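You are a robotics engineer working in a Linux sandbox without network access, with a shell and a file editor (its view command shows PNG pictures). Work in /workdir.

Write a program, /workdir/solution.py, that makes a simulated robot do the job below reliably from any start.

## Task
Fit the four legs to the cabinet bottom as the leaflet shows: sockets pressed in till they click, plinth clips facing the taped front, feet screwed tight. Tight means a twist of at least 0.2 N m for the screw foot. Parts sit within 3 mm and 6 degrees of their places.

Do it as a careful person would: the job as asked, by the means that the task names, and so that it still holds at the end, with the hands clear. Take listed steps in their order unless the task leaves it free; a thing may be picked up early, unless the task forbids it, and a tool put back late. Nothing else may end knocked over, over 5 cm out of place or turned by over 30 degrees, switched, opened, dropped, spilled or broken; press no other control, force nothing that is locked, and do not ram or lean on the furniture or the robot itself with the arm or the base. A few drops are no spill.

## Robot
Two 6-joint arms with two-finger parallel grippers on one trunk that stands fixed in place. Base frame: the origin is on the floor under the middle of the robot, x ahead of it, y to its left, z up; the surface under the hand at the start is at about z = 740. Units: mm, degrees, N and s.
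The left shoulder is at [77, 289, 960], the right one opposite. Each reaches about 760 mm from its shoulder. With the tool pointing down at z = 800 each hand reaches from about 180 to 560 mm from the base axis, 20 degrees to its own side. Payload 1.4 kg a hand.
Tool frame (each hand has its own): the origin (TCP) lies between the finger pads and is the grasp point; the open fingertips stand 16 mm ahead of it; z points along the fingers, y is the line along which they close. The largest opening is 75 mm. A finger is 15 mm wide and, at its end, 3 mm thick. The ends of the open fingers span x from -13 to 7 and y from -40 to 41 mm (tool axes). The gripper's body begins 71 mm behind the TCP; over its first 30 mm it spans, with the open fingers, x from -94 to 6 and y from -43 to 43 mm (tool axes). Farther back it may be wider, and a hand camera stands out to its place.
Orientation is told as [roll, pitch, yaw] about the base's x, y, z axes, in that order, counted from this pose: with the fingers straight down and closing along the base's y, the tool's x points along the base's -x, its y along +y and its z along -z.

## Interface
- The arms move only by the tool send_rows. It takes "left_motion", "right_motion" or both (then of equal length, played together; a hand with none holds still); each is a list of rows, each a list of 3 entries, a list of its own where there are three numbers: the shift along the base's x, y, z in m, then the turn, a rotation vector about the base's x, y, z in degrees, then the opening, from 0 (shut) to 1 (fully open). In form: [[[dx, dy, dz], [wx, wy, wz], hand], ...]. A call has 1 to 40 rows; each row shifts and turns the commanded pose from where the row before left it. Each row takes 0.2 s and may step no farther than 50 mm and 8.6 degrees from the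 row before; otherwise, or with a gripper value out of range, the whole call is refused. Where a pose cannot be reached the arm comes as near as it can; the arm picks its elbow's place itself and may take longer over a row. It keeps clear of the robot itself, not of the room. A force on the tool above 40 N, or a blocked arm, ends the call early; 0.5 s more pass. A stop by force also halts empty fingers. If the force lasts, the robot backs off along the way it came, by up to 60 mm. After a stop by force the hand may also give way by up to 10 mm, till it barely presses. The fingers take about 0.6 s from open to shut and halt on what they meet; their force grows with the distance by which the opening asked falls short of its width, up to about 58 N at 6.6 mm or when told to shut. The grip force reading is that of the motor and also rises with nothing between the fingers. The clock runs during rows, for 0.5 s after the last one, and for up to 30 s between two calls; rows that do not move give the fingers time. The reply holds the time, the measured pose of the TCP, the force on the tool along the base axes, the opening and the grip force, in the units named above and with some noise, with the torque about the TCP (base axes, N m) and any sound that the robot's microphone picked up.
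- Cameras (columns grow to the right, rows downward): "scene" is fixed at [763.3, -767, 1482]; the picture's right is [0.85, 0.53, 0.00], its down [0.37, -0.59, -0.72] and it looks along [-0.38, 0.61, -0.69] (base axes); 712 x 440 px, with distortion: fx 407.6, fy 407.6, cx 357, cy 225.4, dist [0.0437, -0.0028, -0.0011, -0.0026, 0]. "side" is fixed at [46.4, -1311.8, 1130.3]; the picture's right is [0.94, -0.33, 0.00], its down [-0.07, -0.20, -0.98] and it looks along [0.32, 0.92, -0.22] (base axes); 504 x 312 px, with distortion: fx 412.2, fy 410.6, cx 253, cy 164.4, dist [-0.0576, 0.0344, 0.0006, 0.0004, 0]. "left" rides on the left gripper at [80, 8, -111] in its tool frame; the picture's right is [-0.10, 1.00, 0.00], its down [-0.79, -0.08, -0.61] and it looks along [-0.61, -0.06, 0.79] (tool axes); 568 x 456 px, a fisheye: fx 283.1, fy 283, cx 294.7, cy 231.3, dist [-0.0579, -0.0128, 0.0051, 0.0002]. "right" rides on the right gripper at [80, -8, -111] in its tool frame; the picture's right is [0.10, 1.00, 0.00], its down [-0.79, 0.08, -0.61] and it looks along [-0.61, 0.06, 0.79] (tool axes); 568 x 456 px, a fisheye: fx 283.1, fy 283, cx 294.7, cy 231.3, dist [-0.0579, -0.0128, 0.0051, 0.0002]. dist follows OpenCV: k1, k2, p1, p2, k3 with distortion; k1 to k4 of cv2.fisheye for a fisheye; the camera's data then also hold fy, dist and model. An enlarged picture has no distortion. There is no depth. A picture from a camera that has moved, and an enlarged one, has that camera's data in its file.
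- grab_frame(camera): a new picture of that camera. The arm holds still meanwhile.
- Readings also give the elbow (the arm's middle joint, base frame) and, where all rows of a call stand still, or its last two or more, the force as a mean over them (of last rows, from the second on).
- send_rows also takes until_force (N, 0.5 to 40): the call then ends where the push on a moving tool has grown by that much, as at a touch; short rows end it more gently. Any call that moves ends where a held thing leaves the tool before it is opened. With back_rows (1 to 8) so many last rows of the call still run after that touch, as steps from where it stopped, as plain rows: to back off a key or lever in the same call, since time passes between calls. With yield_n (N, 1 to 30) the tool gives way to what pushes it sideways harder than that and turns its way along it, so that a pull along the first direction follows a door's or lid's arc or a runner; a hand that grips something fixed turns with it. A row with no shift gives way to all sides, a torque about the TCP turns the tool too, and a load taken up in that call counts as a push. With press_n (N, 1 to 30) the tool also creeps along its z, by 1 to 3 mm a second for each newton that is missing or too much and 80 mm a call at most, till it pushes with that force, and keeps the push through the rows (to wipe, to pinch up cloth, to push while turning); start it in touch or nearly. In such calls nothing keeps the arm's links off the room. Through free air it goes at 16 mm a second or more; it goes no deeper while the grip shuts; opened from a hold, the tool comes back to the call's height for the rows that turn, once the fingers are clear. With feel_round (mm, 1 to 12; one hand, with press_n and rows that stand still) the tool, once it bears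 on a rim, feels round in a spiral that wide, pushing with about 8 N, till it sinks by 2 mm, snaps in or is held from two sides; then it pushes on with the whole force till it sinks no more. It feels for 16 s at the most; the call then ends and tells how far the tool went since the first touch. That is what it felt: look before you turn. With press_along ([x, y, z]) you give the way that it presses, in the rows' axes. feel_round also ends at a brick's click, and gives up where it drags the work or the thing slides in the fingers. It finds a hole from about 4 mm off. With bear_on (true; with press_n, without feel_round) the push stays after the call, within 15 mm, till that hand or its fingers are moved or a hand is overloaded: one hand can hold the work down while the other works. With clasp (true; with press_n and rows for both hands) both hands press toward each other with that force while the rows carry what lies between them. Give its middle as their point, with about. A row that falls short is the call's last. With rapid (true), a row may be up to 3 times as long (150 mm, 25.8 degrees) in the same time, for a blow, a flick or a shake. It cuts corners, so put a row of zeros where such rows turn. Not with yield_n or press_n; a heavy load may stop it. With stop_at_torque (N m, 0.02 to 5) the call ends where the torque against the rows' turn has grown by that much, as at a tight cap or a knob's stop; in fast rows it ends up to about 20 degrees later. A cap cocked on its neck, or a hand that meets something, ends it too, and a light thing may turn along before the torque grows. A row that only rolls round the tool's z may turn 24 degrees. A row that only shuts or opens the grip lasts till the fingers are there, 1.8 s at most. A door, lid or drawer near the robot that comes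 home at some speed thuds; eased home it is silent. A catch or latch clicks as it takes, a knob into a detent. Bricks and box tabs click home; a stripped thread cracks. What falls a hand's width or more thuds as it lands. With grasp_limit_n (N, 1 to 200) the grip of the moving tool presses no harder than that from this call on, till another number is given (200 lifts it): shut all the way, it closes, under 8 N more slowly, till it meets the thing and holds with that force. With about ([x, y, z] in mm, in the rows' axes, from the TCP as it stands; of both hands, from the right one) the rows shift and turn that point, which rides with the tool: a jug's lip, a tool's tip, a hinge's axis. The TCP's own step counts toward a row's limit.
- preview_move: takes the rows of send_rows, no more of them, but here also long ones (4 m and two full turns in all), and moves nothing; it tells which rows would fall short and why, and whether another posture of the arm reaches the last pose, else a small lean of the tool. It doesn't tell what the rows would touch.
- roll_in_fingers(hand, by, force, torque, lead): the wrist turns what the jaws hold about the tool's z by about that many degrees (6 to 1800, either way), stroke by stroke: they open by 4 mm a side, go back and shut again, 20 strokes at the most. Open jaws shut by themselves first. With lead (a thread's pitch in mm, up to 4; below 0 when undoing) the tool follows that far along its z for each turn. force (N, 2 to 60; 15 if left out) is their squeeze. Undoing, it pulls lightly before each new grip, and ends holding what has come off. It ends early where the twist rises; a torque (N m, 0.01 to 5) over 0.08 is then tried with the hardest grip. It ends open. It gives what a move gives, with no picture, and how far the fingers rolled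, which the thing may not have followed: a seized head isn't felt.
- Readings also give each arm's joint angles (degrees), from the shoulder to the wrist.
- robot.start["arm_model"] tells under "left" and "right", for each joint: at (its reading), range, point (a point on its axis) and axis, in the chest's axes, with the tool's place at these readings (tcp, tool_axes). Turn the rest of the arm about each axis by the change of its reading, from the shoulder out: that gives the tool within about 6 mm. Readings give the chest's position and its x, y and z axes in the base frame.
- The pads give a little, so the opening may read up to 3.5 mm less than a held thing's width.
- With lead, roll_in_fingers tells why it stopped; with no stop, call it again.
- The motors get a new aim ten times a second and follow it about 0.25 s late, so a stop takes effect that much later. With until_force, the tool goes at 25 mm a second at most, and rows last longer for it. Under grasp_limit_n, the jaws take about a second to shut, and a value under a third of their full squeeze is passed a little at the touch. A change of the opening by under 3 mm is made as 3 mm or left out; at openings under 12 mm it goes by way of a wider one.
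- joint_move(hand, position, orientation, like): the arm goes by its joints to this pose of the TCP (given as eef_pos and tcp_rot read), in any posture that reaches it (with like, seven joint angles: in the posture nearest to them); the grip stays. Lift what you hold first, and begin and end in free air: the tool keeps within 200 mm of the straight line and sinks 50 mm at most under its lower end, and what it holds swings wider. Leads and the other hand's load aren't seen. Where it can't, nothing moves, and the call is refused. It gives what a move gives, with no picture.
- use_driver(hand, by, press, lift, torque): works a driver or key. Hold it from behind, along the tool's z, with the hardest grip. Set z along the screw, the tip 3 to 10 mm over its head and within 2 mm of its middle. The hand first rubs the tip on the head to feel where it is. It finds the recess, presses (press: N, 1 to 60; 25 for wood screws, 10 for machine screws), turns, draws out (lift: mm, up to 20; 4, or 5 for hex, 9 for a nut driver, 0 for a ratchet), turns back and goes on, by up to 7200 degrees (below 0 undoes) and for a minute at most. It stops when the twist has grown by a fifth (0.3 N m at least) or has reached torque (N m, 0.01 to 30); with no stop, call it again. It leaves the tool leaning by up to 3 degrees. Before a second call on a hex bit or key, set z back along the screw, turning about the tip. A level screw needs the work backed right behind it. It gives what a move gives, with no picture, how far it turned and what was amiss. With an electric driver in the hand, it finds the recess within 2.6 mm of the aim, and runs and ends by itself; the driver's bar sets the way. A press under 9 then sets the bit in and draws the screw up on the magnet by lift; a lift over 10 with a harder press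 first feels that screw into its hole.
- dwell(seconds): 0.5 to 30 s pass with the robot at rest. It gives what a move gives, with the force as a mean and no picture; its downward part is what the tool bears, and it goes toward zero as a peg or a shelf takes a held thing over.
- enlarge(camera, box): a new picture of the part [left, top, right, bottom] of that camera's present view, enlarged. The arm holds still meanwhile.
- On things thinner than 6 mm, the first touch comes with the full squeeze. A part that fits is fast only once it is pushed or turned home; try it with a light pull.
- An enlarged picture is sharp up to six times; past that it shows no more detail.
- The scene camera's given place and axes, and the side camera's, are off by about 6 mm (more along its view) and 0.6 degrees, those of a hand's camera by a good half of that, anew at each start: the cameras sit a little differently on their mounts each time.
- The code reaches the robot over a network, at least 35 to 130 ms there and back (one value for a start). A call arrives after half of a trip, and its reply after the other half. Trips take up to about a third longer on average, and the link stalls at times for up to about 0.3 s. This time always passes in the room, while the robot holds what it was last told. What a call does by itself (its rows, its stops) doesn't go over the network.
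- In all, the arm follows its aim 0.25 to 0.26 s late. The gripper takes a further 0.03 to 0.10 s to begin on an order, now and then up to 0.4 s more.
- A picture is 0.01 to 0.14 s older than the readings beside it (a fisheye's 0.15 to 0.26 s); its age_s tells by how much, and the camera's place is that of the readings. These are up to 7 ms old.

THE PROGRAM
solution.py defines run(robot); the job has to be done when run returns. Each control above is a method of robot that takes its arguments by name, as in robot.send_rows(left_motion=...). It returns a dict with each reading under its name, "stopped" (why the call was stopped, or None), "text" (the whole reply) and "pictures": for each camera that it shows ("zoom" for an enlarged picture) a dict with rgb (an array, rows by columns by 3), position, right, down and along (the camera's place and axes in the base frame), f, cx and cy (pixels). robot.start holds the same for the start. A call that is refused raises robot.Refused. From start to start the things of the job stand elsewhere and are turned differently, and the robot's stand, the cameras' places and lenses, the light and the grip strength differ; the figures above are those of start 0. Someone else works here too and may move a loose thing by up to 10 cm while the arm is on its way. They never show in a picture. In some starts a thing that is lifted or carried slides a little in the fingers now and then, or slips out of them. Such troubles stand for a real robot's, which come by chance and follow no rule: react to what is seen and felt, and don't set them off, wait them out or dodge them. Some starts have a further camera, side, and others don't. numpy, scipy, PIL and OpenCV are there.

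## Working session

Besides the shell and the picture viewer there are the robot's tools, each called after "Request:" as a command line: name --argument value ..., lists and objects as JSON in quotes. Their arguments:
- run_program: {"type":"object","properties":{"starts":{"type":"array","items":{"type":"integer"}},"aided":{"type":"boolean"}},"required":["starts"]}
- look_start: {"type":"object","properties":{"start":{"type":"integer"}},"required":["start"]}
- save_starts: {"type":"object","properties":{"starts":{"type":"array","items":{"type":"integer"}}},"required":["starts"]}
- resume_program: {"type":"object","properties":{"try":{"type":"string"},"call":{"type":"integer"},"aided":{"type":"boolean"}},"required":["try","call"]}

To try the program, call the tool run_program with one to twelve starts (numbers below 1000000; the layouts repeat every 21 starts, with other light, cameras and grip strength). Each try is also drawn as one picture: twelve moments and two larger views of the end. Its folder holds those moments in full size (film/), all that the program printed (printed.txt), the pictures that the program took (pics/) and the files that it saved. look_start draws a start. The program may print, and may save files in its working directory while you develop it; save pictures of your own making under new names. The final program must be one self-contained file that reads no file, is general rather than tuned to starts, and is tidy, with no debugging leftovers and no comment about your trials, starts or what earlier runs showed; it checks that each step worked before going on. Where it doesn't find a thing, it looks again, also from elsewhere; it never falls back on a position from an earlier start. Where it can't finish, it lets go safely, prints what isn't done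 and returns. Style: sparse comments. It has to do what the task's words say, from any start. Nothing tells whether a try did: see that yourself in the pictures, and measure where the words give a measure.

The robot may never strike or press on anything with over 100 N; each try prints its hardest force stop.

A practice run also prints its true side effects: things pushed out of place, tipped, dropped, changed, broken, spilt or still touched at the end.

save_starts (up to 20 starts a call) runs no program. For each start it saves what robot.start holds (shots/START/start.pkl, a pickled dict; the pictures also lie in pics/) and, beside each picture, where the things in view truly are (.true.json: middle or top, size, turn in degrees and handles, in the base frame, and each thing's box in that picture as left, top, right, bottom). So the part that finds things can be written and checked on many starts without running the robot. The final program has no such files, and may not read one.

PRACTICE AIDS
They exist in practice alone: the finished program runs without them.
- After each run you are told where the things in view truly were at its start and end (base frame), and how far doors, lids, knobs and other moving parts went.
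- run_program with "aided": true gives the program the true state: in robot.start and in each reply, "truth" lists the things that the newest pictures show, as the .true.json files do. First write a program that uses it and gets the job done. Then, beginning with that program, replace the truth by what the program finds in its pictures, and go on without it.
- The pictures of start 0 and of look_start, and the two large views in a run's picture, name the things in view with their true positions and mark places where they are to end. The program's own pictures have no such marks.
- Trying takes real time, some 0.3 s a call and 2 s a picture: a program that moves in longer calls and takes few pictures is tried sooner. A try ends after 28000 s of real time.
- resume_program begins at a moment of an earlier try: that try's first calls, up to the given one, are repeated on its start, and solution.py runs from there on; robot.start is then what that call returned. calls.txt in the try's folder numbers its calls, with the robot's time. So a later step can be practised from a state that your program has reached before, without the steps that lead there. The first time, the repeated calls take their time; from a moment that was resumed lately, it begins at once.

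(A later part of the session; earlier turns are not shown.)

```bash
cd /workdir; cat src/d_arm.py
```

```text
# ---------------------------------------------------------------- the arms

FULL_OPENING = 75.0
FINGERS = {side: finger_shape([side]) for side in (-1, 1)}
PALM = palm_shape()
PANEL = panel_shape()
JOINTS = [0, 1, 3, 4, 5, 6]


class Chain:
    """Kinematics of one arm as its motors tell them."""

    def __init__(self, model, chest):
        self.rest = np.array(model['at'])[JOINTS] * DEG
        self.limits = np.array(model['range'])[JOINTS] * DEG
        self.points = np.array(model['point'])[JOINTS] + chest
        self.axes = unit(np.array(model['axis'])[JOINTS])
        u, _, vt = np.linalg.svd(np.array(model['tool_axes']).T)
        self.tool = frame(np.array(model['tcp']) + chest, u @ vt)
        P, A = self.points, self.axes
        wrist = P[5] + A[5] * ((P[4] - P[5]) @ A[5])
        self.wrist = apply(inv(self.tool), wrist)
        self.base = P[0]
        self.shoulder = (norm((P[1] - P[0])[:2]), P[1][2])
        self.links = (norm(P[2] - P[1]), norm(P[3] - P[2]), norm(wrist - P[3]))
        self.signs, self.zero = np.ones(6), np.zeros(6)
        at_rest = self.solve(self.tool)[0]
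        self.signs = np.sign(np.diag(self.solve(np.array([self.forward(self.rest + 0.01 * e) for e in np.eye(6)]))[0] - at_rest))
        self.zero = self.rest - self.signs * at_rest

    def forward(self, q, joints=False):
        M, points, axes = np.eye(4), [], []
        for p, a, angle in zip(self.points, self.axes, q - self.rest):
            points.append(M[:3, :3] @ p + M[:3, 3])
            axes.append(M[:3, :3] @ a)
            R = rot(a * angle)
            M = M @ frame(p - R @ p, R)
        return (M @ self.tool, np.array(points), np.array(axes)) if joints else M @ self.tool

    def solve(self, M, bend=0.0):
        """Joint angles for a stack of poses, with the elbow bent at least so far, and the reach in mm left unused."""
        x, z = M[..., :3, 0], M[..., :3, 2]
        wrist = M[..., :3, :3] @ self.wrist + M[..., :3, 3]
        d = wrist - self.base
        swing = np.arctan2(d[..., 1], d[..., 0])
        out = np.stack([np.cos(swing), np.sin(swing), 0 * swing], -1)
        across = np.cross(EZ, out)
        pitch = np.arctan2(dot(z, out), z[..., 2]) % (2 * np.pi)
        upper, fore, drop = self.links
        r = dot(d, out) - self.shoulder[0] - drop * np.sin(pitch)
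        h = wrist[..., 2] - self.shoulder[1] - drop * np.cos(pitch)
        span = np.hypot(r, h)
        elbow = np.arccos(np.clip((span ** 2 - upper ** 2 - fore ** 2) / (2 * upper * fore), -1, np.cos(bend)))
        lift = np.arctan2(r, h) - np.arctan2(fore * np.sin(elbow), upper + fore * np.cos(elbow))
        hinge = unit(np.cross(across, z))
        roll = np.arctan2(dot(np.cross(hinge, x), z), dot(hinge, x))
        angles = np.stack([swing, lift, elbow, pitch - lift - elbow, np.arcsin(np.clip(dot(z, across), -1, 1)), roll], -1)
        return self.zero + self.signs * angles, upper + fore - span


class Arm:
    """One arm with its camera. Poses are true ones, through a calibration against the panel."""

    SPREADS = np.r_[30, 30, 8, np.array([1.0, 1.0, 5.0]) * DEG,            # base
                    0.8, 0.8, 0.8, np.full(3, 0.5 * DEG),                  # camera
                    np.array([0.1, 1.5, 1.5, 4, 3, 5]) * DEG,              # joint zeros
                    np.array([0.08, 0.08, 0.5, 0.5]) * DEG,                # sag per N m
                    np.array([0.04, 0.05, 0.05]) * DEG, 1.5, 1.5, 1.5]     # play, link lengths
    PLAY = np.array([0.14, 0.05, 0.05]) * DEG
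    STIFFNESS = np.array([80.0, 80, 80, 10, 10, 10])
    FRICTION = np.array([0.13, 0.2, 0.2, 0.24, 0.28, 0.2]) * DEG
    LOADED_FRICTION = np.array([0, 0.4, 0, 0, 0, 0]) * DEG                 # more, with the upper arm level
    LOOSE_JOINTS = [0, 4, 5]
    MARGINS = np.array([3, 3, 3, 2.5, 12, 4]) * DEG
    MOST_WRIST_TORQUE = 2.0

    def __init__(self, link, name):
        self.link, self.name = link, name
        self.side = 1 if name == 'left' else -1
        self.chain = Chain(link.reply['arm_model'][name], np.array(link.reply['chest position']))
        self.camera = inv(self.reading()) @ camera_pose(link.reply['pictures'][name])
        self.errors, self.sights, self.gain = np.zeros(len(self.SPREADS)), [], np.ones(3)
        self.q = self.aim = self.command = self.chain.solve(self.reading())[0]
        self.heading, self.play = np.zeros(6), np.zeros(3)
        self.rows, self.trail = [], []
        self.opening = FULL_OPENING
        self.load = self.grasp = None

    def reading(self):
        reply = self.link.reply
        R = Rotation.from_euler('xyz', reply[self.name + '_tcp_rot'], degrees=True).as_matrix()
        return frame(reply[self.name + '_eef_pos'], R @ TOOL_DOWN)

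    def width(self):
        return self.link.reply[self.name + '_gripper_width']

    def twist(self):
        """The torque with which the work resists a clockwise turn."""
        return self.link.reply[self.name + '_ft_torque'][2]

    def track(self, q):
        self.play = self.play_after(q)
        self.q = q

    def play_after(self, q):
        return np.clip(self.play + (q - self.q)[self.LOOSE_JOINTS] / self.PLAY, -1, 1)

    def true_camera(self, reading, play, errors=None):
        e = self.errors if errors is None else errors
        q = self.chain.solve(reading)[0]
        M, P, A = self.chain.forward(q, True)
        weights = np.array([14, 10, 8, 9]) / 1000
        centres = np.array([(P[1] + P[2]) / 2, (P[2] + P[3]) / 2, (P[3] + P[4]) / 2, apply(M, (-30, 0, -110))])
        moments = [A[j] @ np.cross(weights[j - 1:] @ (centres[j - 1:] - P[j]), -EZ) for j in range(1, 5)]
        q = q + e[12:18]
        q[1:5] += e[18:22] * (moments - np.array([10, 5, 0, 0]))
        q[self.LOOSE_JOINTS] += (e[22:25] - self.PLAY) * play
        stretch = frame(e[25:28] @ unit(P[2:5] - P[1:4]))
        C = stretch @ self.chain.forward(q) @ inv(M) @ reading @ self.camera @ frame(e[6:9], rot(e[9:12]))
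        return self.base_error(e) @ C

    @staticmethod
    def base_error(e):
        middle = np.array([450, 0, PANEL_Z])
        return frame(middle + e[:3], rot(e[3:6])) @ frame(-middle)

    def pose(self):
        return self.true_camera(self.reading(), self.play) @ inv(self.camera)

    def reading_for(self, M, play=None):
        """What the motors have to read for the tool to be truly at M."""
        reading = self.chain.forward(self.joints_for(M)[0])
        for _ in range(3):
            now = self.play_after(self.chain.solve(reading)[0]) if play is None else play
            reading = nudge(reading, offset(self.true_camera(reading, now) @ inv(self.camera), M))
        return reading

    def joints_for(self, M):
        """Joint readings for a stack of true poses, and how far in mm each is from the arm's limits."""
        e = self.errors
        flange = inv(self.base_error(e)) @ M @ self.camera @ inv(self.camera @ frame(e[6:9], rot(e[9:12])))
        q, spare = self.chain.solve(flange, 15 * DEG)
        q = q - e[12:18]
        room = np.minimum(q - self.chain.limits[:, 0], self.chain.limits[:, 1] - q) - self.MARGINS
        return q, np.minimum(spare - 6, 2 * room.min(-1) / DEG)

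    def pose_at(self, q):
        e = self.errors
        return (self.base_error(e) @ self.chain.forward(q + e[12:18]) @ self.camera @ frame(e[6:9], rot(e[9:12]))
                @ inv(self.camera))

    def within_reach(self, M):
        q, room = self.joints_for(M)
        return M if room > 0 else self.pose_at(q)

    def held(self):
        """The load's pose in tool axes."""
        return self.camera @ self.load.pose

    def carrying(self, pose):
        """The tool's pose that brings the load to this one."""
        return pose @ inv(self.held())

    def misfit(self):
        return np.median([norm(offset(self.true_camera(reading, play), C)[:3]) for reading, play, C, _ in self.sights])

    def calibrate(self, view, information):
        """Takes in where the camera truly was for this view."""
        spread = np.linalg.inv(information) + np.linalg.inv(slack(0.25, 0.25, 0.05, 0.05))
        self.sights.append((view.reading, view.play, view.pose, np.linalg.cholesky(np.linalg.inv(spread)).T))

        def misses(x):
            return np.concatenate([L @ offset(self.true_camera(reading, play, x * self.SPREADS), C)
                                   for reading, play, C, L in self.sights])

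        x = self.errors / self.SPREADS
        for _ in range(2):
            r = misses(x)
            J = np.array([misses(x + 1e-3 * e) - r for e in np.eye(len(x))]).T * 1e3
            weight = np.ones(len(r))
            for _ in range(4):
                step = -np.linalg.solve(J.T @ (weight[:, None] * J) + np.eye(len(x)), J.T @ (weight * r) + x)
                weight = np.repeat(1 / (1 + ((r + J @ step).reshape(-1, 6) ** 2).mean(1) / 9), 6)
            x = x + step
        self.errors = x * self.SPREADS

    def find_fingers(self, views):
        """Corrects the camera's place on the hand from how the open fingers show."""
        hand = Body(finger_shape((-1, 1), FULL_OPENING), inv(self.camera))
        for view in views:
            view.riders = [hand, Body(PALM, hand.pose)]
        fit(views, [hand], {hand: slack(6, 8, 0.05, 0.05)}, reach=8)
        self.camera = inv(hand.pose)
        for view in views:
            view.riders = self.riders()

    def riders(self):
        back = inv(self.camera)
        bodies = [Body(FINGERS[side], back @ frame((0, side * self.width() / 2, 0))) for side in (-1, 1)]
        return bodies + [Body(PALM, back)] + ([self.load] if self.load else [])

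    def look(self, points=None, margin=10):
        """A new view: the whole picture, or the part with these points enlarged."""
        pose = self.true_camera(self.reading(), self.play)
        if points is None:
            picture = self.link.call('grab_frame', camera=self.name)['pictures'][self.name]
        else:
            whole = self.link.whole[self.name]
            uv = whole.pixels(apply(inv(pose), points))
            half = min(max(np.ptp(uv, axis=0).max() / 2 + margin, 48), 150)
            middle = np.clip((uv.min(0) + uv.max(0)) / 2, half, whole.size - half - 1)
            corners = np.rint(np.r_[middle - half, middle + half]).astype(int)
            picture = self.link.call('enlarge', camera=self.name, box=corners.tolist())['pictures']['zoom']
        view = View(picture, pose, self.gain, self.riders())
        view.reading, view.play = self.reading(), self.play
        return view

    def queue(self, commands, wait=0):
        """Adds rows that command these joint angles, then rows that stand still. Nothing moves before send."""
        steps = []
        for q in commands:
            q = np.clip(q, *self.chain.limits.T)
            step = offset(self.chain.forward(self.command), self.chain.forward(q))
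            count = int(max(norm(step[:3]) / 48, norm(step[3:]) / (8.4 * DEG))) + 1
            steps += [step / count] * count
            self.command = q
            self.trail.append(q)
        self.rows += [[(step[:3] / 1000).tolist(), (step[3:] / DEG).tolist(), self.opening / FULL_OPENING]
                      for step in steps + [np.zeros(6)] * wait]
        return self

    def send(self, wait=1, free=True, **options):
        """Plays the queued rows and tells whether they were stopped; free means that they end touching nothing."""
        rows, trail, stopped = self.queue([], wait).rows, self.trail, None
        self.rows, self.trail = [], []
        while rows and not stopped:
            stopped = self.link.call('send_rows', **{self.name + '_motion': rows[:40]}, **options)['stopped']
            rows = rows[40:]
        self.aim = self.chain.solve(self.reading())[0]
        if len(trail) > 2:
            self.track(self.aim - (trail[-1] - trail[-3]))
        self.track(self.aim)
        if stopped:
            self.heading = np.zeros(6)
        if stopped or free:
            self.command = self.q + self.lag()
        if self.load and self.width() < self.grasp.width - 12:
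            pose, self.load = self.pose() @ self.held(), None
            raise Lost('it slipped out of the fingers', pose)
        if stopped and free:
            raise Trouble(stopped)
        return bool(stopped)

    def lag(self):
        """How far friction keeps each joint behind its command."""
        return self.heading * (self.FRICTION + self.LOADED_FRICTION * abs(np.sin(self.aim[1])))

    def follow(self, path, force=None, point=None, twist=0.0):
        """Queues these joint readings, leading each joint by its friction and by what a force and a twist take."""
        for q in path:
            self.heading, self.aim = np.clip(self.heading + (q - self.aim) / (0.08 * DEG), -1, 1), q
            self.queue([q + self.lag() + (0 if force is None else self.lead(q, force, point, twist))])
        return self

    def sweep(self, path):
        """Queues a smooth move through a list of joint readings."""
        path = np.array([self.aim, *path])
        dense = np.vstack([np.linspace(a, b, 3, endpoint=False) for a, b in zip(path, path[1:])] + [path[-1:]])
        poses = [self.chain.forward(q) for q in dense]
        gaps = [offset(a, b) for a, b in zip(poses, poses[1:])]
        length = np.r_[0, np.cumsum([max(norm(g[:3]) / 42, norm(g[3:]) / (7.6 * DEG), 1e-6) for g in gaps])]
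        count = int(length[-1] + 2.6)
        speed = np.minimum(1, np.minimum(np.arange(count) + 1, count - np.arange(count)) / 2.5)
        marks = np.cumsum(speed) / speed.sum() * length[-1]
        return self.follow(np.array([np.interp(marks, length, column) for column in dense.T]).T)

    def glide(self, M, speed=12.0):
        """Queues a straight move of the tool to M, at about speed mm a row."""
        start = self.chain.forward(self.aim)
        step = offset(start, self.reading_for(self.within_reach(M)))
        count = int(max(norm(step[:3]) / speed, norm(step[3:]) / (5 * DEG))) + 1
        return self.follow(self.chain.solve(np.array([nudge(start, step * (i + 1) / count) for i in range(count)]))[0])

    def jacobian(self, q, point):
        """How a point of the tool moves, and the tool turns, with each joint."""
        M, P, A = self.chain.forward(q, True)
        return np.c_[np.cross(A, apply(M, point) - P), A].T

    def settle(self, M, point=(0, 0, 0), within=0.8, tries=4):
        """Corrects until this point of the tool is where M has it."""
        for _ in range(tries):
            now = self.pose()
            miss, twist = apply(M, point) - apply(now, point), offset(now, M)[3:]
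            straight = norm(twist) < 0.8 * DEG
            if norm(miss[:2]) < within and abs(miss[2]) < 1.5 and straight:
                return
            J = self.jacobian(self.q, point)
            step = np.r_[np.linalg.solve(J[:3, :3], miss), 0, 0, 0] if straight else np.linalg.solve(J, np.r_[miss, twist])
            step[abs(step) * np.linalg.norm(J[:3] + 100 * J[3:], axis=0) < 0.25] = 0
            self.follow([self.q + step * min(1, 3 * DEG / (abs(step).max() + 1e-9))]).send(2)

    def lead(self, q, force, point, twist=0.0):
        """How far the joints must be led for this point of the tool to push with a force (N) and a twist (N m).

        Where that would be too much for the wrist, the push is slanted toward the fingers' line.
        """
        J = self.jacobian(q, point)
        lever, force = J[:3, 3] / 1000, np.array(force, float)
        excess = lever @ force - np.clip(lever @ force, -self.MOST_WRIST_TORQUE, self.MOST_WRIST_TORQUE)
        force[:2] -= excess * lever[:2] / (lever[:2] @ lever[:2] + 1e-9)
        return J.T @ np.r_[force / 1000, 0, 0, twist] / self.STIFFNESS

    def bear(self, force, point=(0, 0, 0), twist=0.0, rows=3):
        """Queues a push from where the tool stands."""
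        goal = self.aim + self.lag() + self.lead(self.aim, force, point, twist)
        return self.queue(np.linspace(self.command, goal, rows + 1)[1:])

    def relax(self):
        self.heading = np.zeros(6)
        return self.bear((0, 0, 0), rows=1 + int(abs(self.command - self.aim).max() / (3 * DEG)))

    def grip(self, width):
        self.opening = width
        return self.queue([], 2)


class Link:
    """The robot, with its newest readings and the sounds heard."""

    def __init__(self, robot):
        self.robot, self.reply, self.heard = robot, robot.start, ''
        self.whole = {name: View(robot.start['pictures'][name], np.eye(4)) for name in HANDS}

    def call(self, name, **arguments):
        try:
            reply = getattr(self.robot, name)(**arguments)
        except self.robot.Refused as refusal:
            raise Trouble(f'{name} was refused: {refusal}') from refusal
        if 'left_eef_pos' in reply:
            self.reply = reply
        self.heard += str(reply.get('heard') or '')
        return reply


# ---------------------------------------------------------------- the panel

def white_gain(rgb):
    white = np.median(rgb.reshape(-1, 3), 0) + 1e-3
    return white[1] / white


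def plan_view(view, colour, points, bodies=()):
    """How well the colour fits at each of a grid of points; nan where it can't be seen."""
    uv, seen = view.project(points)
    values = view.likeness(view.colours(uv), colour)
    seen &= view.colours(uv).max(-1) > 6
    seen[seen] = ~view.hidden(points[seen], bodies, grow=2)
    return np.where(seen, values, np.nan)


def find_panel(view, near=(450, 0), within=220):
    """The panel's rough pose: a white rectangle with yellow tape along one short side."""
    cell = 5.0
    xs, ys = np.arange(100, 900, cell), np.arange(-450, 450, cell)
    grid = np.stack([*np.meshgrid(xs, ys), np.full((len(ys), len(xs)), PANEL_Z)], -1)
    yellow = np.nan_to_num(plan_view(view, 'yellow', grid)).astype(np.float32)
    white = np.nan_to_num(plan_view(view, 'white', grid) + yellow - 0.5).astype(np.float32)
    patch = np.stack(np.meshgrid(*[np.arange(-48, 49) * cell] * 2), -1)
    best, allowed = (0, None), np.hypot(xs - near[0], ys[:, None] - near[1]) < within
    for yaw, size in itertools.product(np.arange(0, 360, 4) * DEG, (0.92, 1.0, 1.08)):
        x, y = np.moveaxis(patch @ rot(EZ * yaw)[:2, :2] / size, -1, 0)
        out = np.maximum(abs(x) - 132, abs(y) - 150)
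        outline = (out < 0) * (0.3 + 0.7 * (out > -25)) - 1.0 * ((out > 3) & (out < 25))
        tape = 3.0 * ((abs(x) < 55) & (abs(y + 132) < 18))
        score = allowed * (cv2.filter2D(white, -1, np.float32(outline)) + cv2.filter2D(yellow, -1, np.float32(tape)))
        row, column = np.unravel_index(score.argmax(), score.shape)
        if score[row, column] > best[0]:
            best = (score[row, column], level(xs[column], ys[row], PANEL_Z, yaw))
    if best[1] is None:
        raise Trouble('the panel does not show')
    return best[1]


def sight_panel(view, panel, others=(), rough=False):
    """Corrects the view's pose from the panel's edges; returns the share found and the information."""
    start, best = view.pose, (0, view.pose, None)
    for reach in ((40, 20, 60) if rough else (0, 15, 40)):
        view.pose = start
        if reach:
            fit([view], [panel], {view: slack(12, 12, 4, 4)}, others, reach, 2.5)
        information = fit([view], [panel], {view: slack(15, 15, 5, 5)}, others, 6)
        share = rate([view], panel, others)[0]
        if share > best[0]:
            best = (share, view.pose, information[view])
        if best[0] > 0.8:
            break
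    view.pose = best[1]
    return best[0], best[2]


def panel_poses(arm, panel, count, clear):
    """Postures, as unlike each other as may be, from which the camera sees most of the panel."""
    rng = np.random.default_rng(0)
    middle = panel.pose[:3, 3]
    marks = apply(panel.pose, PANEL.points[::6])
    probe, options = arm.link.whole[arm.name], []
    probe.riders = arm.riders()
    for _ in range(1500):
        p = middle + rng.uniform((-220, -160, 130), (80, 160, 210)) + EY * arm.side * 70
        M = tool_pose(p, rng.uniform(-130, 130) * DEG, rng.uniform(-25, 55) * DEG) @ turn(EX, rng.uniform(-12, 12) * DEG)
        q, room = arm.joints_for(M)
        probe.pose = M @ arm.camera
        if room < 8 or probe.pose[2, 3] < PANEL_Z + 150 or p[0] < 300 or arm.side * p[1] < -40 or not clear(M):
            continue
        uv, seen = probe.project(marks)
        if (seen & (uv[:, 1] > 15) & ~probe.hidden(marks, ())).mean() > 0.7:
            options.append(q)
    chosen = [arm.q]
    while options and len(chosen) <= count:
        gaps = np.linalg.norm((np.array(options)[:, None] - chosen) * (0.7, 1, 1, 1, 1, 0.6), axis=2).min(1)
        chosen.append(options.pop(int(gaps.argmax())))
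    tour = [chosen.pop(0)]
    while chosen:
        tour.append(chosen.pop(int(np.argmin([abs(q - tour[-1]).max() for q in chosen]))))
    return tour[1:]
```

```bash
cd /workdir; cat src/a_base.py src/b_shapes.py
```

```text
"""Fits four legs to a cabinet bottom: sockets, tubes, plinth clips, then feet.

Both arms are first calibrated by looking at the panel. Parts are found by fitting their
shapes to the hand cameras' pictures; a small planner chooses grasps, and set-downs where a
part has to change hands or be turned. Units: mm and radians; DEG marks degrees.
"""
import itertools

import cv2
import numpy as np
from scipy.spatial import ConvexHull
from scipy.spatial.transform import Rotation

DEG = np.pi / 180
EX, EY, EZ = np.eye(3)
HANDS = ('left', 'right')
TABLE_Z = 740.0
BOARD_Z = TABLE_Z + 9
PANEL_Z = TABLE_Z + 18
LEGS = [(-92, -104), (92, -104), (-92, 104), (92, 104)]
TOOL_DOWN = np.diag([-1.0, 1.0, -1.0])


class Trouble(Exception):
    """A step did not work out as planned."""


class Lost(Trouble):
    """A part is no longer where it was last known to be."""

    def __init__(self, message, pose):
        super().__init__(message)
        self.pose = pose


# ---------------------------------------------------------------- poses

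def norm(v):
    return float(np.linalg.norm(v))


def dot(a, b):
    return (a * b).sum(-1)


def unit(v):
    v = np.asarray(v, float)
    return v / (np.linalg.norm(v, axis=-1, keepdims=True) + 1e-12)


def wrap(angle, period=2 * np.pi):
    return (angle + period / 2) % period - period / 2


def rot(vector):
    return cv2.Rodrigues(np.array(vector, float))[0]


def rotvec(R):
    return Rotation.from_matrix(R).as_rotvec()


def frame(p=(0, 0, 0), R=None):
    M = np.eye(4)
    M[:3, 3] = p
    if R is not None:
        M[:3, :3] = R
    return M


def turn(axis, angle):
    return frame(R=rot(axis * angle))


def level(x, y, z, yaw=0.0):
    return frame((x, y, z), rot(EZ * yaw))


def inv(M):
    return frame(-M[:3, :3].T @ M[:3, 3], M[:3, :3].T)


def apply(M, points):
    return np.asarray(points, float) @ M[:3, :3].T + M[:3, 3]


def nudge(M, step):
    """M shifted and turned about its own origin, in the outer frame's axes."""
    return frame(M[:3, 3] + step[:3], rot(step[3:]) @ M[:3, :3])


def offset(A, B):
    """The step that nudges A onto B."""
    return np.r_[B[:3, 3] - A[:3, 3], rotvec(B[:3, :3] @ A[:3, :3].T)]


def raised(M, dz):
    return frame(M[:3, 3] + EZ * dz, M[:3, :3])


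def yaw_of(M):
    return float(np.arctan2(M[1, 0] - M[0, 1], M[0, 0] + M[1, 1]))


def lean_of(M):
    return float(np.arccos(np.clip(M[2, 2], -1, 1)))


def tool_pose(p, heading, tilt):
    """Fingers down, then leaned by tilt toward the heading, with the camera behind them."""
    return frame(p, rot(EZ * heading) @ rot(-EY * tilt) @ TOOL_DOWN)


# ---------------------------------------------------------------- shapes

def circle(r, z, n=40, phase=0.0):
    a = phase + np.arange(n) * 2 * np.pi / n
    return np.c_[r * np.cos(a), r * np.sin(a), np.full(n, float(z))]


def hexagon(across, z):
    """Two of the flats face along x."""
    return circle(across / np.sqrt(3), z, 6, 30 * DEG)


def rounded(width, depth, r, z):
    points = []
    for k, (sx, sy) in enumerate(((1, 1), (-1, 1), (-1, -1), (1, -1))):
        for a in (k + np.linspace(0, 1, 5)) * np.pi / 2:
            points.append((sx * (width / 2 - r) + r * np.cos(a), sy * (depth / 2 - r) + r * np.sin(a), z))
    return np.array(points)


def rectangle(x0, x1, y0, y1, z):
    return np.array([(x0, y0, z), (x1, y0, z), (x1, y1, z), (x0, y1, z)], float)


def box(x0, x1, y0, y1, z0, z1):
    return np.r_[rectangle(x0, x1, y0, y1, z0), rectangle(x0, x1, y0, y1, z1)]


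class Shape:
    """A union of convex pieces, with points sampled along the edges that show in pictures."""

    def __init__(self, colour=None, spacing=2.5):
        self.colour, self.spacing = colour, spacing
        self.pieces, self.samples = [], []

    def solid(self, *loops):
        self.pieces.append(np.vstack(loops))

    def edge(self, a, b, normal_a, normal_b, smooth=False):
        count = max(1, round(norm(b - a) / self.spacing))
        for t in (np.arange(count) + 0.5) / count:
            self.samples.append(np.r_[a + t * (b - a), unit(b - a), normal_a, normal_b, smooth])

    def skin(self, loops, first=True, last=True):
        """Edges of the surface through these loops; first and last close it with flat caps."""
        loops = list(loops)
        if first:
            loops.insert(0, 0 * loops[0] + loops[0].mean(0))
        if last:
            loops.append(0 * loops[-1] + loops[-1].mean(0))
        L = np.array(loops)
        N = np.roll(L, -1, 1)
        normals = unit(np.cross(N[1:] - L[:-1], L[1:] - N[:-1]))
        for i, j in np.ndindex(normals.shape[:2]):
            bend = normals[i, j] @ normals[i, j - 1]
            if bend < 0.9999:
                self.edge(L[i, j], L[i + 1, j], normals[i, j - 1], normals[i, j], bend > 0.7)
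            if i:
                self.edge(L[i, j], N[i, j], normals[i - 1, j], normals[i, j], normals[i - 1, j] @ normals[i, j] > 0.95)

    def done(self):
        planes, self.firsts = [], []
        for piece in self.pieces:
            self.firsts.append(sum(map(len, planes)))
            equations = ConvexHull(piece).equations
            planes.append(equations[np.unique(equations.round(4), axis=0, return_index=True)[1]])
        self.planes = np.vstack(planes)
        self.corners = np.vstack(self.pieces)
        self.centre = (self.corners.min(0) + self.corners.max(0)) / 2
        self.radius = np.linalg.norm(self.corners - self.centre, axis=1).max()
        if self.samples:
            S = np.array(self.samples)
            S = S[self.distance(S[:, :3]) > -0.3]
            self.points, self.tangents, self.normal_a, self.normal_b = (S[:, i:i + 3] for i in (0, 3, 6, 9))
            self.smooth = S[:, 12] > 0
        return self

    def distance(self, points):
        """A lower bound of each point's distance to the shape; negative inside."""
        d = points @ self.planes[:, :3].T + self.planes[:, 3]
        return np.maximum.reduceat(d, self.firsts, axis=-1).min(-1)

    def hides(self, eye, points, grow=0.0):
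        """Which of the sight lines from eye to the points run through the shape."""
        rays = points - eye
        out = np.zeros(len(points), bool)
        t = np.clip(rays @ (self.centre - eye) / (rays ** 2).sum(1), 0, 1)
        near = np.linalg.norm(eye + rays * t[:, None] - self.centre, axis=1) < self.radius + abs(grow)
        if near.any():
            slope = rays[near] @ self.planes[:, :3].T + 1e-12
            t = (grow - self.planes[:, :3] @ eye - self.planes[:, 3]) / slope
            enter = np.maximum.reduceat(np.where(slope < 0, t, 0), self.firsts, axis=1)
            leave = np.minimum.reduceat(np.where(slope > 0, t, 1), self.firsts, axis=1)
            out[near] = (np.maximum(enter, 0) < np.minimum(leave, 1)).any(1)
        return out

    def filling(self, step):
        """Grid points inside the shape."""
        lo, hi = self.corners.min(0), self.corners.max(0)
        axes = [np.linspace(a + 1, b - 1, max(2, int((b - a) / step) + 1)) for a, b in zip(lo, hi)]
        grid = np.stack(np.meshgrid(*axes), -1).reshape(-1, 3)
        return grid[self.distance(grid) < 0]


def socket_shape():
    """Origin under the flange; the dowels lie along y."""
    s = Shape('black')
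    plate = [rounded(52, 66, 7.8, 0), rounded(52, 66, 7.8, 2.8), rounded(51.2, 65.2, 7.4, 3.2)]
    s.solid(*plate)
    s.skin(plate)
    collar = [hexagon(38.1, 3.2), hexagon(38.1, 27), hexagon(29.8, 27), hexagon(26.8, 25.5), hexagon(26.8, 3.2)]
    s.skin(collar, False, False)
    for j in range(6):
        s.solid(*[loop[[j - 1, j]] for loop in collar])
    for y in (-16, 16):
        dowel = [circle(r, z, 16) + (0, y, 0) for r, z in ((2.8, -10), (3.8, -8.5), (3.8, 0))]
        s.solid(*dowel)
        s.skin(dowel, True, False)
    return s.done()


def tube_shape():
    """Origin at the hexagonal end."""
    s = Shape('grey')
    spigot = [hexagon(23.4, 0), hexagon(26.1, 1.5), hexagon(26.1, 24.5)]
    s.solid(*spigot)
    s.skin(spigot, True, False)
    s.solid(circle(16, 24.5, 20), circle(16, 78, 20))
    s.solid(circle(14, 78, 20), circle(14, 96, 20))
    s.skin([circle(16, 24.5), circle(16, 78), circle(14.1, 78), circle(14.1, 94), circle(13.1, 96)])
    return s.done()


def foot_shape():
    """Origin at the mouth of the neck."""
    s = Shape('black')
    profile = [(18.7, 0), (18.7, 27), (27.8, 34), (28.6, 34), (28.6, 44)]
    for i in (0, 1, 3):
        s.solid(circle(*profile[i], 20), circle(*profile[i + 1], 20))
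    s.skin([circle(r, z) for r, z in profile])
    return s.done()


def clip_shape():
    """Origin under the middle of the ring; the plate faces -y."""
    s = Shape('orange')
    wall = np.array([(16.7, 0), (20.7, 0), (20.7, 20), (16.7, 20)])
    loops = [np.c_[wall[:, 0] * np.cos(a), wall[:, 0] * np.sin(a), wall[:, 1]] for a in np.linspace(420, 120, 31) * DEG]
    s.skin(loops)
    for i in range(0, 30, 3):
        s.solid(loops[i], loops[i + 1], loops[i + 2], loops[i + 3])
    for x, y0, y1 in ((7, -28, -18), (21.9, -31.9, -27.9)):
        s.solid(box(-x, x, y0, y1, 0, 20))
        s.skin([rectangle(-x, x, y0, y1, 0), rectangle(-x, x, y0, y1, 20)])
    return s.done()


def panel_shape():
    """Origin in the middle of the top; the tape lies toward -y."""
    s = Shape('white', 6.0)
    s.solid(box(-132, 132, -150, 150, -18, 0))
    top = rectangle(-132, 132, -149, 150, 0)
    for a, b in zip(top, np.roll(top, -1, 0)):
        outward = unit(np.cross(b - a, EZ))
        s.edge(a, b, EZ, outward)
        s.edge(a - 18 * EZ, b - 18 * EZ, outward, -EZ)
    holes = [circle(4, 0, 16) + (x, y + d, 0) for (x, y), d in itertools.product(LEGS, (-16, 16))]
    for loop in [rectangle(-50, 50, -144, -120, 0)] + holes:
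        for a, b in zip(loop, np.roll(loop, -1, 0)):
            s.edge(a, b, EZ, unit(EZ - 0.01 * unit(np.cross(b - a, EZ))))
    return s.done()


# z, far edge in x, and the inner and outer face's distance from the pad
FINGER_SECTIONS = [(-74, -94, 4, 28), (-51.5, -94, 4.1, 23), (-35.1, -54.2, 3.1, 16.2), (-17.5, -33.7, 1, 8.9),
                   (-7.5, -24.7, 0.5, 6.3), (5.5, -13.1, 0, 4.3), (13.5, -5.3, 0, 2.8)]


def finger_shape(sides, gap=0.0):
    """Fingers in tool axes, with their pads this far apart."""
    s = Shape('black')
    for side in sides:
        loops = [rectangle(x, 6, *sorted((side * (gap / 2 + inner), side * (gap / 2 + outer))), z)
                 for z, x, inner, outer in FINGER_SECTIONS]
        for pair in zip(loops, loops[1:]):
            s.solid(*pair)
        s.skin(loops[2:], False, True)
    return s.done()


def palm_shape():
    s = Shape()
    s.solid(box(-96, 7, -45, 45, -87, -61))
    s.solid(box(-94, -70, -25, 25, -112, -87))
    s.solid(circle(31, -87, 12) - EX * 44, circle(31, -200, 12) - EX * 44)
    return s.done()
```

```bash
cd /workdir; cat src/c_vision.py src/e_find.py
```

```text
# ---------------------------------------------------------------- pictures

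def camera_pose(picture):
    u, _, vt = np.linalg.svd(np.array([picture['right'], picture['down'], picture['along']], float).T)
    return frame(picture['position'], u @ vt)


def ramp(x, lo, hi):
    return np.clip((x - lo) / (hi - lo), 0, 1)


class Body:
    def __init__(self, shape, pose):
        self.shape, self.pose = shape, pose


class View:
    """A picture, the camera's pose, and the bodies that ride with the camera (in its frame)."""

    def __init__(self, picture, pose, gain=(1, 1, 1), riders=()):
        self.pose, self.riders = pose, list(riders)
        self.focal = np.array([picture['f'], picture.get('fy', picture['f'])], float)
        self.centre = np.array([picture['cx'], picture['cy']], float)
        self.model, self.dist = picture.get('model'), picture.get('dist')
        self.raw = np.asarray(picture['rgb'])
        self.size = np.array(self.raw.shape[1::-1])
        self.balance(gain)

    def balance(self, gain):
        self.rgb = cv2.GaussianBlur(self.raw.astype(np.float32), (0, 0), 0.7) * np.float32(gain)
        red, green, blue = self.rgb[::4, ::4].transpose(2, 0, 1)
        wood = (red > 1.2 * blue + 4) & (red < 1.6 * green) & (red > green)
        self.wood = float(np.percentile(green[wood], 70)) if wood.mean() > 0.03 else 0.65 * float(np.percentile(green, 85))

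    def pixels(self, X):
        """Pixels of points given in the camera's frame."""
        if self.model == 'fisheye':
            r = np.hypot(X[..., 0], X[..., 1]) + 1e-9
            a = np.arctan2(r, X[..., 2])
            k, a2 = self.dist, a * a
            u = X[..., :2] * (a * (1 + a2 * (k[0] + a2 * (k[1] + a2 * (k[2] + a2 * k[3])))) / r)[..., None]
        else:
            u = X[..., :2] / np.maximum(X[..., 2:], 1e-3)
        return u * self.focal + self.centre

    def project(self, points):
        """Pixels of base-frame points, and which of them lie in the picture."""
        X = apply(inv(self.pose), points)
        uv = self.pixels(X)
        ahead = X[..., 2] > 0.45 * np.linalg.norm(X, axis=-1)
        return uv, ahead & (uv > 3).all(-1) & (uv < self.size - 4).all(-1)

    def colours(self, uv, image=None):
        uv = uv.astype(np.float32)
        return cv2.remap(self.rgb if image is None else image, uv[..., 0], uv[..., 1], cv2.INTER_LINEAR,
                         borderMode=cv2.BORDER_REPLICATE)

    def likeness(self, rgb, colour):
        """How well each colour fits the named one, from 0 to 1."""
        red, green, blue = np.moveaxis(rgb, -1, 0)
        warm = (red - blue) / (red + blue + 12)
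        light = green / self.wood
        if colour == 'orange':
            return ramp((red - green) / (red + green + 10), 0.19, 0.28)
        if colour == 'yellow':
            return ramp((np.minimum(red, green) - blue) / (green + 10), 0.35, 0.5) * ramp(green / (red + 1), 0.9, 0.98)
        if colour == 'white':
            return ramp(warm, 0.14, 0.07) * ramp(light, 0.75, 1.05)
        plain = ramp(warm + 0.17 * light, 0.27, 0.19) * ramp(warm, -0.26, -0.17)
        if colour == 'grey in any light':
            return ramp(warm + 0.17 * np.minimum(light, 1), 0.37, 0.26) * ramp(warm, -0.3, -0.2) * ramp(light, 0.02, 0.08)
        if colour == 'grey':
            return plain * ramp(light, 0.08, 0.2) * ramp(light, 1.5, 1.2)
        return np.maximum(ramp(light, 0.3, 0.18), plain * ramp(light, 0.65, 0.42))

    def placed(self, body):
        return self.pose @ body.pose if body in self.riders else body.pose

    def hidden(self, points, bodies, but=None, grow=0.6):
        out = np.zeros(len(points), bool)
        for body in itertools.chain(self.riders, bodies):
            if body is not but:
                back = inv(self.placed(body))
                out |= body.shape.hides(apply(back, self.pose[:3, 3]), apply(back, points), grow)
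        return out


class Edges:
    """The edges of one body as one view should show them, and what the picture has across each."""

    def __init__(self, view, body, others, reach):
        self.view, self.body = view, body
        shape, M = body.shape, view.placed(body)
        eye = apply(inv(M), view.pose[:3, 3])
        sight = unit(eye - shape.points)
        a, b = (sight * shape.normal_a).sum(1), (sight * shape.normal_b).sum(1)
        contour = a * b <= 0
        index = np.flatnonzero(contour | ((np.minimum(a, b) > 0.12) & ~shape.smooth))
        world = apply(M, shape.points[index])
        keep = view.project(world)[1] & ~shape.hides(eye, shape.points[index], -0.25)
        keep[keep] = ~view.hidden(world[keep], others, body)
        index = index[keep]
        self.count = len(index)
        if not self.count:
            return
        self.points = P = shape.points[index]
        outward = unit(np.cross(shape.tangents[index], sight[index]))
        first, second = shape.normal_a[index], shape.normal_b[index]
        facing = second - first * dot(first, second)[:, None] if shape.colour == 'white' else first + second
        outward *= np.where((outward * facing).sum(1) < 0, -1, 1)[:, None]
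        self.outer = contour[index] & ~shape.hides(eye, eye + (P + 0.8 * outward - eye) * 3)
        if shape.colour == 'white':
            self.outer = (second[:, 2] > 0.5) | (self.outer & (first[:, 2] > 0.5))
        self.shiny = ~shape.smooth[index] & np.any([(c > 0) & (c < 0.55) & (n @ M[2, :3] > 0.7)
                                                    for c, n in ((a[index], first), (b[index], second))], 0)
        self.uv, ahead, aside = view.project(apply(M, np.array([P, P + 0.1 * shape.tangents[index], P + 0.1 * outward])))[0]
        along = unit(ahead - self.uv)
        self.normal = along[:, ::-1] * (1, -1)
        self.normal *= np.where(((aside - self.uv) * self.normal).sum(1) < 0, -1, 1)[:, None]
        self.scale = float(np.median(np.linalg.norm(aside - self.uv, axis=1))) * 10
        self.clear = np.minimum(1, np.linalg.norm(ahead - self.uv, axis=1) * 10 * shape.spacing / 2.5)
        self.measure(along, int(np.ceil(reach * self.scale)) + 5)

    def measure(self, along, half):
        view, colour = self.view, self.body.shape.colour
        self.steps = np.arange(-half, half + 1.0)
        line = self.uv[:, None] + self.steps[:, None] * self.normal[:, None]
        rgb = sum(view.colours(line + k * along[:, None]) for k in (-1, 0, 1)) / 3
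        slope = np.gradient(rgb, axis=1)
        like = view.likeness(rgb, colour)
        inside, outside = np.roll(like, 3, 1), np.roll(like, -3, 1)
        if colour == 'grey' and view.model is None:
            inside = np.maximum(inside, 0.8 * np.roll(view.likeness(rgb, 'grey in any light'), 3, 1))
        size = np.linalg.norm(slope, axis=2) / 1.73
        if colour == 'white':
            size, gate = np.maximum(-slope[..., 2], 0), 0.3 + 0.7 * inside
        else:
            change = ramp(slope.sum(2), -1, 1) if colour == 'black' else 1 - 0.6 * np.minimum(inside, outside)
            gate = np.where(self.outer[:, None], (0.15 + 0.85 * inside) * (0.2 + 0.8 * change),
                            0.6 * np.minimum(inside, outside))
            if colour == 'black':
                gate[self.shiny] = np.maximum(gate, np.where(self.outer[:, None], 0.6, 0.6 * np.maximum(inside, outside)))[self.shiny]
        before, after = np.roll(size, 1, 1), np.roll(size, -1, 1)
        peak = (size > before) & (size >= after) & (abs(self.steps) < half - 2)
        contrast = (size / (2.0 + 0.03 * rgb.mean(2))) ** 2
        self.strength = peak * gate * contrast / (1 + contrast) * (0.7 + 0.3 * size / (size.max(1, keepdims=True) + 1e-6))
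        self.place = self.steps + peak * 0.5 * (after - before) / np.maximum(2 * size - before - after, 1e-6)

    def best_shift(self, reach):
        """The shift in the picture that lays most edges on something."""
        span = reach * self.scale
        step = max(1.0, span / 12)
        grid = np.arange(-span, span + 0.1, step)
        shifts = np.stack(np.meshgrid(grid, grid), -1).reshape(-1, 2)
        width = 2 * int(step + 0.7) + 1
        wide = cv2.blur(cv2.dilate(self.strength.astype(np.float32), np.ones((1, width))), (width, 1))
        columns = np.clip(np.rint(self.normal @ shifts.T - self.steps[0]).astype(int), 0, len(self.steps) - 1)
        votes = self.clear @ np.take_along_axis(wide, columns, 1)
        return shifts[np.argmax(votes * (1 - 0.1 * (shifts ** 2).sum(1) / span ** 2))]

    def match(self, window, shift=(0, 0)):
        expected = self.normal @ shift
        self.window = max(window * self.scale, 1.2)
        merit = self.strength * np.exp(-0.5 * ((self.place - expected[:, None]) / self.window) ** 2)
        pick = (np.arange(self.count), merit.argmax(1))
        self.found = self.place[pick]
        self.weight = self.strength[pick] * (abs(self.found - expected) < 2.5 * self.window) * self.clear

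    def linearise(self):
        """Residuals in pixels, and their slopes for steps of the body and of the camera."""
        view, M = self.view, self.view.placed(self.body)
        world = apply(M, self.points)
        X = apply(inv(view.pose), world)
        uv = view.pixels(np.array([X, X + 0.01 * EX, X + 0.01 * EY, X + 0.01 * EZ]))
        slope = ((uv[1:] - uv[0]) * self.normal).sum(2).T * 100
        residual = ((uv[0] - self.uv) * self.normal).sum(1) - self.found
        if self.body in view.riders:
            return residual, np.c_[slope, np.cross(X - self.body.pose[:3, 3], slope)], None
        slope = slope @ view.pose[:3, :3].T
        return (residual, np.c_[slope, np.cross(world - M[:3, 3], slope)],
                -np.c_[slope, np.cross(world - view.pose[:3, 3], slope)])

    def support(self):
        """The weight of the outline that lies on an edge of the picture, of the whole outline, and all edges' merit."""
        near = np.exp(-0.5 * (self.place / max(0.9, 0.45 * self.scale)) ** 2)
        found = np.minimum(1, np.where(self.outer, 1.4, 2.2) * (self.strength * near).max(1))
        weight = self.clear * self.outer
        return weight @ found, weight.sum(), self.clear @ (found - 0.15)


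def slack(xy, z, lean, yaw):
    """Prior information from the spreads of a pose, in mm and degrees."""
    return np.diag(1 / np.array([xy, xy, z, lean * DEG, lean * DEG, yaw * DEG]) ** 2)


def slack_along(R, shifts, turns):
    """The same, for spreads along and about the axes of R."""
    axes = np.kron(np.eye(2), R)
    return axes @ np.diag(1 / np.r_[shifts, np.array(turns) * DEG] ** 2) @ axes.T


def all_edges(views, targets, others, reach):
    riders = {body for view in views for body in view.riders}
    blockers = [body for body in dict.fromkeys([*targets, *others]) if body not in riders]
    sets = [Edges(view, body, blockers, reach) for view in views for body in targets
            if body in view.riders or body not in riders]
    return [edges for edges in sets if edges.count > 5]


def rate(views, body, others=()):
    """The share of the body's outline that the views show, and a merit to choose between poses by."""
    found, whole, merit = np.sum([(0, 0, 0)] + [edges.support() for edges in all_edges(views, [body], others, 1)], 0)
    return found / (whole + 4), merit


def fit(views, targets, loose, others=(), reach=5.0, finest=0.4):
    """Moves the loose bodies and views so that the targets' edges lie on those of the pictures.

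    loose maps each to its prior information. Returns the information of each after the fit.
    """
    index = {thing: slice(6 * i, 6 * i + 6) for i, thing in enumerate(loose)}
    first = {thing: thing.pose for thing in loose}
    windows = [reach * 0.4]
    while windows[-1] > finest * 1.01:
        windows.append(max(finest, windows[-1] * 0.55))
    for stage, window in enumerate(windows + [finest]):
        sets = all_edges(views, targets, others, reach * 1.3 if stage == 0 else window * 2.5)
        for edges in sets:
            edges.match(window, edges.best_shift(reach) if stage == 0 and reach > 1.5 else (0, 0))
        for step in range(4):
            H, g = np.zeros((6 * len(loose),) * 2), np.zeros(6 * len(loose))
            for thing, prior in loose.items():
                H[index[thing], index[thing]] = prior
                g[index[thing]] = prior @ offset(first[thing], thing.pose)
            for edges in sets:
                residual, by_body, by_view = edges.linearise()
                width = edges.window * (4 if step == 0 and stage == 0 else 0.6)
                weight = edges.weight / (1 + (residual / width) ** 2) / (0.5 * edges.window) ** 2
                slopes = [(index[t], J) for t, J in ((edges.body, by_body), (edges.view, by_view))
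                          if t in loose and J is not None]
                for rows, A in slopes:
                    g[rows] += A.T @ (weight * residual)
                    for columns, B in slopes:
                        H[rows, columns] += A.T @ (weight[:, None] * B)
            change = -np.linalg.solve(H, g)
            for thing in loose:
                thing.pose = nudge(thing.pose, change[index[thing]])
    return {thing: H[rows, rows] for thing, rows in index.items()}


# ---------------------------------------------------------------- finding the parts

class Kind:
    """A sort of part: its shape, how many turns about z look alike (0: all), and the ways it can rest."""

    def __init__(self, name, shape, count, fold, sure, rests):
        self.name, self.shape, self.count, self.fold, self.sure = name, shape, count, fold, sure
        self.rests = [self.resting(rot(EY * pitch * DEG) @ rot(EZ * spin * DEG)) for pitch, spin in rests]
        self.filling = shape.filling(4)
        self.hull = Shape()
        self.hull.solid(shape.corners)
        self.hull.done()

    def resting(self, R):
        corners = self.shape.corners @ R.T
        return frame((*-(R @ self.shape.centre)[:2], -corners[:, 2].min()), R)

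    def yaws(self, rest, step):
        if abs(rest[2, 2]) < 0.99 or self.fold == 1:
            return np.arange(0, 360, step) * DEG
        return np.arange(0, 180, step) * DEG if self.fold == 2 else [0.0]


SOCKET = Kind('socket', socket_shape(), 4, 2, 0.78, [(0, 0), (23.3, 0), (180, 0), (104.5, 0), (112, 90)])
TUBE = Kind('tube', tube_shape(), 4, 6, 0.6, [(0, 0), (90, 0), (180, 0)])
CLIP = Kind('clip', clip_shape(), 2, 1, 0.66, [(0, 0), (90, 90), (90, -90), (90, 0)])
FOOT = Kind('foot', foot_shape(), 4, 0, 0.7, [(0, 0), (73.8, 0), (180, 0)])
KINDS = (SOCKET, TUBE, CLIP, FOOT)


class Part(Body):
    def __init__(self, kind, pose):
        super().__init__(kind.shape, pose)
        self.kind, self.home = kind, False

    def middle(self):
        return apply(self.pose, self.shape.centre)

    def corners(self):
        return apply(self.pose, self.shape.corners)


def open_pixels(view):
    """Where the picture shows the scene, rather than the hand or the lens's rim."""
    mask = cv2.erode(np.uint8(view.rgb.max(2) > 5), np.ones((3, 3))) | 0
    rows, columns = np.indices(mask.shape)
    mask[np.hypot(columns - view.centre[0], rows - view.centre[1]) < 0.9 * view.focal[0]] = 1
    for body in view.riders:
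        for piece in body.shape.pieces:
            points = np.linspace(piece[:, None], piece[None], 5).reshape(-1, 3)
            outline = cv2.convexHull(np.int32(view.pixels(apply(body.pose, points))))
            cv2.fillConvexPoly(mask, outline, 0)
            cv2.polylines(mask, [outline], True, 0, 5)
    return mask


class Carving:
    """How much each cell above a stretch of table shows in the colour of a part, in all views that have it."""

    CELL = 5.0
    COLOURS = ('black', 'grey', 'orange')

    def __init__(self, views, low, high):
        self.origin = np.array([*low, TABLE_Z + 3])
        axes = [np.arange(a, b, self.CELL, dtype=np.float32) for a, b in zip(self.origin, (*high, TABLE_Z + 125))]
        grid = np.stack(np.meshgrid(*axes, indexing='ij'), -1)
        sums = np.zeros((*grid.shape[:3], 5), np.float32)
        for view in views:
            uv, seen = view.project(grid.reshape(len(grid), -1, 3))
            layers = np.stack([view.likeness(view.rgb, colour) for colour in self.COLOURS], -1)
            layers = np.dstack([layers, layers.max(2)]).astype(np.float32)
            weight = seen * view.colours(uv, np.float32(open_pixels(view)))
            sums += np.dstack([view.colours(uv, layers) * weight[..., None], weight]).reshape(sums.shape)
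        solid = ramp(sums[..., 3] / (sums[..., 4] + 0.15), 0.55, 0.88) * ramp(sums[..., 4], 1.2, 2)
        self.cells = {colour: solid * ramp(sums[..., i] / (sums[..., 3] + 1e-3), 0.3, 0.65)
                      for i, colour in enumerate(self.COLOURS)}

    def guesses(self, kind):
        """Places where a part of this kind may lie, as (score, poses to try there)."""
        cells = self.cells[kind.shape.colour]
        padded = np.pad(cells, ((14, 14), (14, 14), (0, 8)))
        spots = np.argwhere(cv2.blur(cells[:, :, :9].sum(2), (5, 5))[::2, ::2] > 1) * 2
        around = np.stack(np.meshgrid(*[np.arange(-12, 13) * 6.0] * 2, np.arange(3, 110, 6.0)), -1).reshape(-1, 3)
        heights = (TABLE_Z, BOARD_Z, PANEL_Z)

        def mean(points, M):
            steps = np.rint((apply(M, points) - self.origin * EZ) / self.CELL + (14, 14, 0)).astype(int).clip(0)
            index = np.ravel_multi_index(steps.T, padded.shape) + (spots @ np.array(padded.strides[:2]) // 4)[:, None]
            return padded.ravel()[index].mean(1)

        tables = []
        for rest in kind.rests:
            gap = kind.hull.distance(apply(inv(rest), around))
            inner, outer = apply(rest, kind.filling), around[(gap > 5) & (gap < 12)]
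            inner, outer = inner[::len(inner) // 150 + 1], outer[::len(outer) // 150 + 1]
            tables.append(np.array([[mean(inner, M) - 0.6 * mean(outer, M) for M in (level(0, 0, z, yaw) for z in heights)]
                                    for yaw in kind.yaws(rest, 20)]))
        places, left = [], np.max([table.max((0, 1)) for table in tables], 0)
        while len(left) and left.max() > 0.3 and len(places) < kind.count + 6:
            near, options = np.linalg.norm(spots - spots[left.argmax()], axis=1) * self.CELL, []
            for rest, table in zip(kind.rests, tables):
                table, yaws = table * (near < 16), np.array(kind.yaws(rest, 20))
                for rank in range(4):
                    i, j, k = np.unravel_index(table.argmax(), table.shape)
                    if table[i, j, k] > left.max() - 0.15:
                        pose = level(*(self.origin[:2] + spots[k] * self.CELL), heights[j], yaws[i]) @ rest
                        options.append((table[i, j, k] + 0.1 * (rest is kind.rests[0]) - 0.03 * rank, pose))
                    table[abs(wrap(yaws - yaws[i])) < 50 * DEG] = 0
            places.append((left.max(), [pose for _, pose in sorted(options, key=lambda option: -option[0])]))
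            left[near < 35] = 0
        return places


def look_alikes(kind, pose):
    """Poses that a rough sighting can't tell from this one."""
    if kind is TUBE:
        ends = [np.eye(4), frame((0, 0, 96), rot(EX * np.pi))]
        return [pose @ end @ turn(EZ, spin * DEG) for end in ends for spin in (0, 20, 40)]
    if kind is SOCKET and abs(pose[2, 2]) > 0.5:
        return [pose @ turn(EZ, spin * DEG) for spin in (0, 60, 120)]
    return [pose]


def nearest_views(views, point, count=3):
    marks = point + np.r_[circle(30, 0, 4), [(0, 0, 0), (0, 0, 25)]]

    def worth(view):
        seen, away = view.project(marks)[1] & ~view.hidden(marks, ()), view.pose[:3, 3] - point
        return seen.mean() ** 2 * (0.5 + unit(away)[2]) / norm(away)

    return sorted(views, key=worth)[-count:]


def best_fit(views, kind, poses, others, reach, enough=1.0):
    """Fits a part from each of these poses in turn, till one shows well enough; returns the best as (share, part)."""
    kept, results = [view.pose for view in views], []
    for pose in poses:
        part = Part(kind, pose)
        if reach > 4:
            fit(views, [part], {part: slack(reach, 6, 5, 25)}, others, reach, 2)
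        loose = {view: slack(1, 1, 0.15, 0.15) for view in views if len(views) > 1}
        fit(views, [part], {part: slack_along(part.pose[:3, :3], (4, 4, 4), (5, 5, 12)), **loose}, others, 3, 0.6)
        results.append((*rate(views, part, others), part))
        for view, old in zip(views, kept):
            view.pose = old
        if results[-1][0] > enough:
            break
    share, _, part = max(results, key=lambda result: result[1])
    return share, part


def overlap(a, b):
    return (b.kind.hull.distance(apply(inv(b.pose) @ a.pose, a.kind.filling)) < 0).mean() > 0.15


def find_parts(views, low, high, wanted, known, others):
    """Parts on a stretch of table beside the known ones; wanted tells how many of each kind at most."""
    carving, found = Carving(views, low, high), []
    places = sorted([(score, kind, poses) for kind in wanted if wanted[kind] > 0 for score, poses in carving.guesses(kind)],
                    key=lambda place: -place[0])

    def lacking(kind):
        return sum(part.kind is kind for part in found) < wanted[kind]

    def take(part, near):
        share, part = best_fit(near, part.kind, look_alikes(part.kind, part.pose), others + known + found, 3)
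        if (lacking(part.kind) and share > 0.5 and TABLE_Z - 8 < part.corners()[:, 2].min() < PANEL_Z + 14
                and not any(overlap(part, other) for other in known + found)):
            found.append(part)

    for tries in (slice(0, 2), slice(0, 12)):
        doubtful = []
        for score, kind, poses in places:
            middle = Part(kind, poses[0]).middle()
            if lacking(kind) and not any(norm(middle - part.middle()) < 32 for part in known + found):
                near = nearest_views(views, middle)
                share, part = best_fit(near, kind, poses[tries if score > 0.5 else slice(1)], others + known + found, 10, kind.sure)
                if share > kind.sure:
                    take(part, near)
                elif share > 0.4:
                    doubtful.append((share, part, near))
    for _, part, near in sorted(doubtful, key=lambda sighting: -sighting[0]):
        take(part, near)
    return found


class LeafletFinder:
    """Finds the lower edge of the leaflet, which stands beyond the panel, in the views that it is shown."""

    CELL = 4.0
    AHEAD, ASIDE = np.arange(100, 440, CELL), np.arange(-480, 480, CELL)

    def __init__(self, panel):
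        self.facing = level(*panel.pose[:2, 3], TABLE_Z, wrap(yaw_of(panel.pose), np.pi / 2))
        self.grid = apply(self.facing, np.stack(np.broadcast_arrays(self.AHEAD, self.ASIDE[:, None], 0), -1))
        self.white = self.seen = 0

    def add(self, view):
        white = plan_view(view, 'white', self.grid)
        self.white, self.seen = self.white + np.nan_to_num(white), self.seen + np.isfinite(white)

    def nearest_pose(self):
        return self.facing @ level(175, 0, 0)

    def pose(self):
        """The middle of the edge, with x pointing away from the leaflet's face."""
        white = np.float32(self.white / (self.seen + 0.5))
        patch = np.stack(np.meshgrid(*[np.arange(-62, 63) * self.CELL] * 2), -1)
        best = (-np.inf, None)
        for yaw in np.arange(-36, 37, 1.5) * DEG:
            x, y = np.moveaxis(patch @ rot(EZ * yaw)[:2, :2], -1, 0)
            strip = (abs(x) < 16) * np.where((x > 0) & (abs(y) < 210), 1, -1.0 * (abs(y) < 240))
            score = cv2.filter2D(white, -1, np.float32(strip), borderType=cv2.BORDER_CONSTANT) * (self.AHEAD > 165)
            row, column = np.unravel_index(score.argmax(), score.shape)
            if score[row, column] > best[0]:
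                best = (score[row, column], self.facing @ level(self.AHEAD[column], self.ASIDE[row], 0, yaw))
        return best[1]
```

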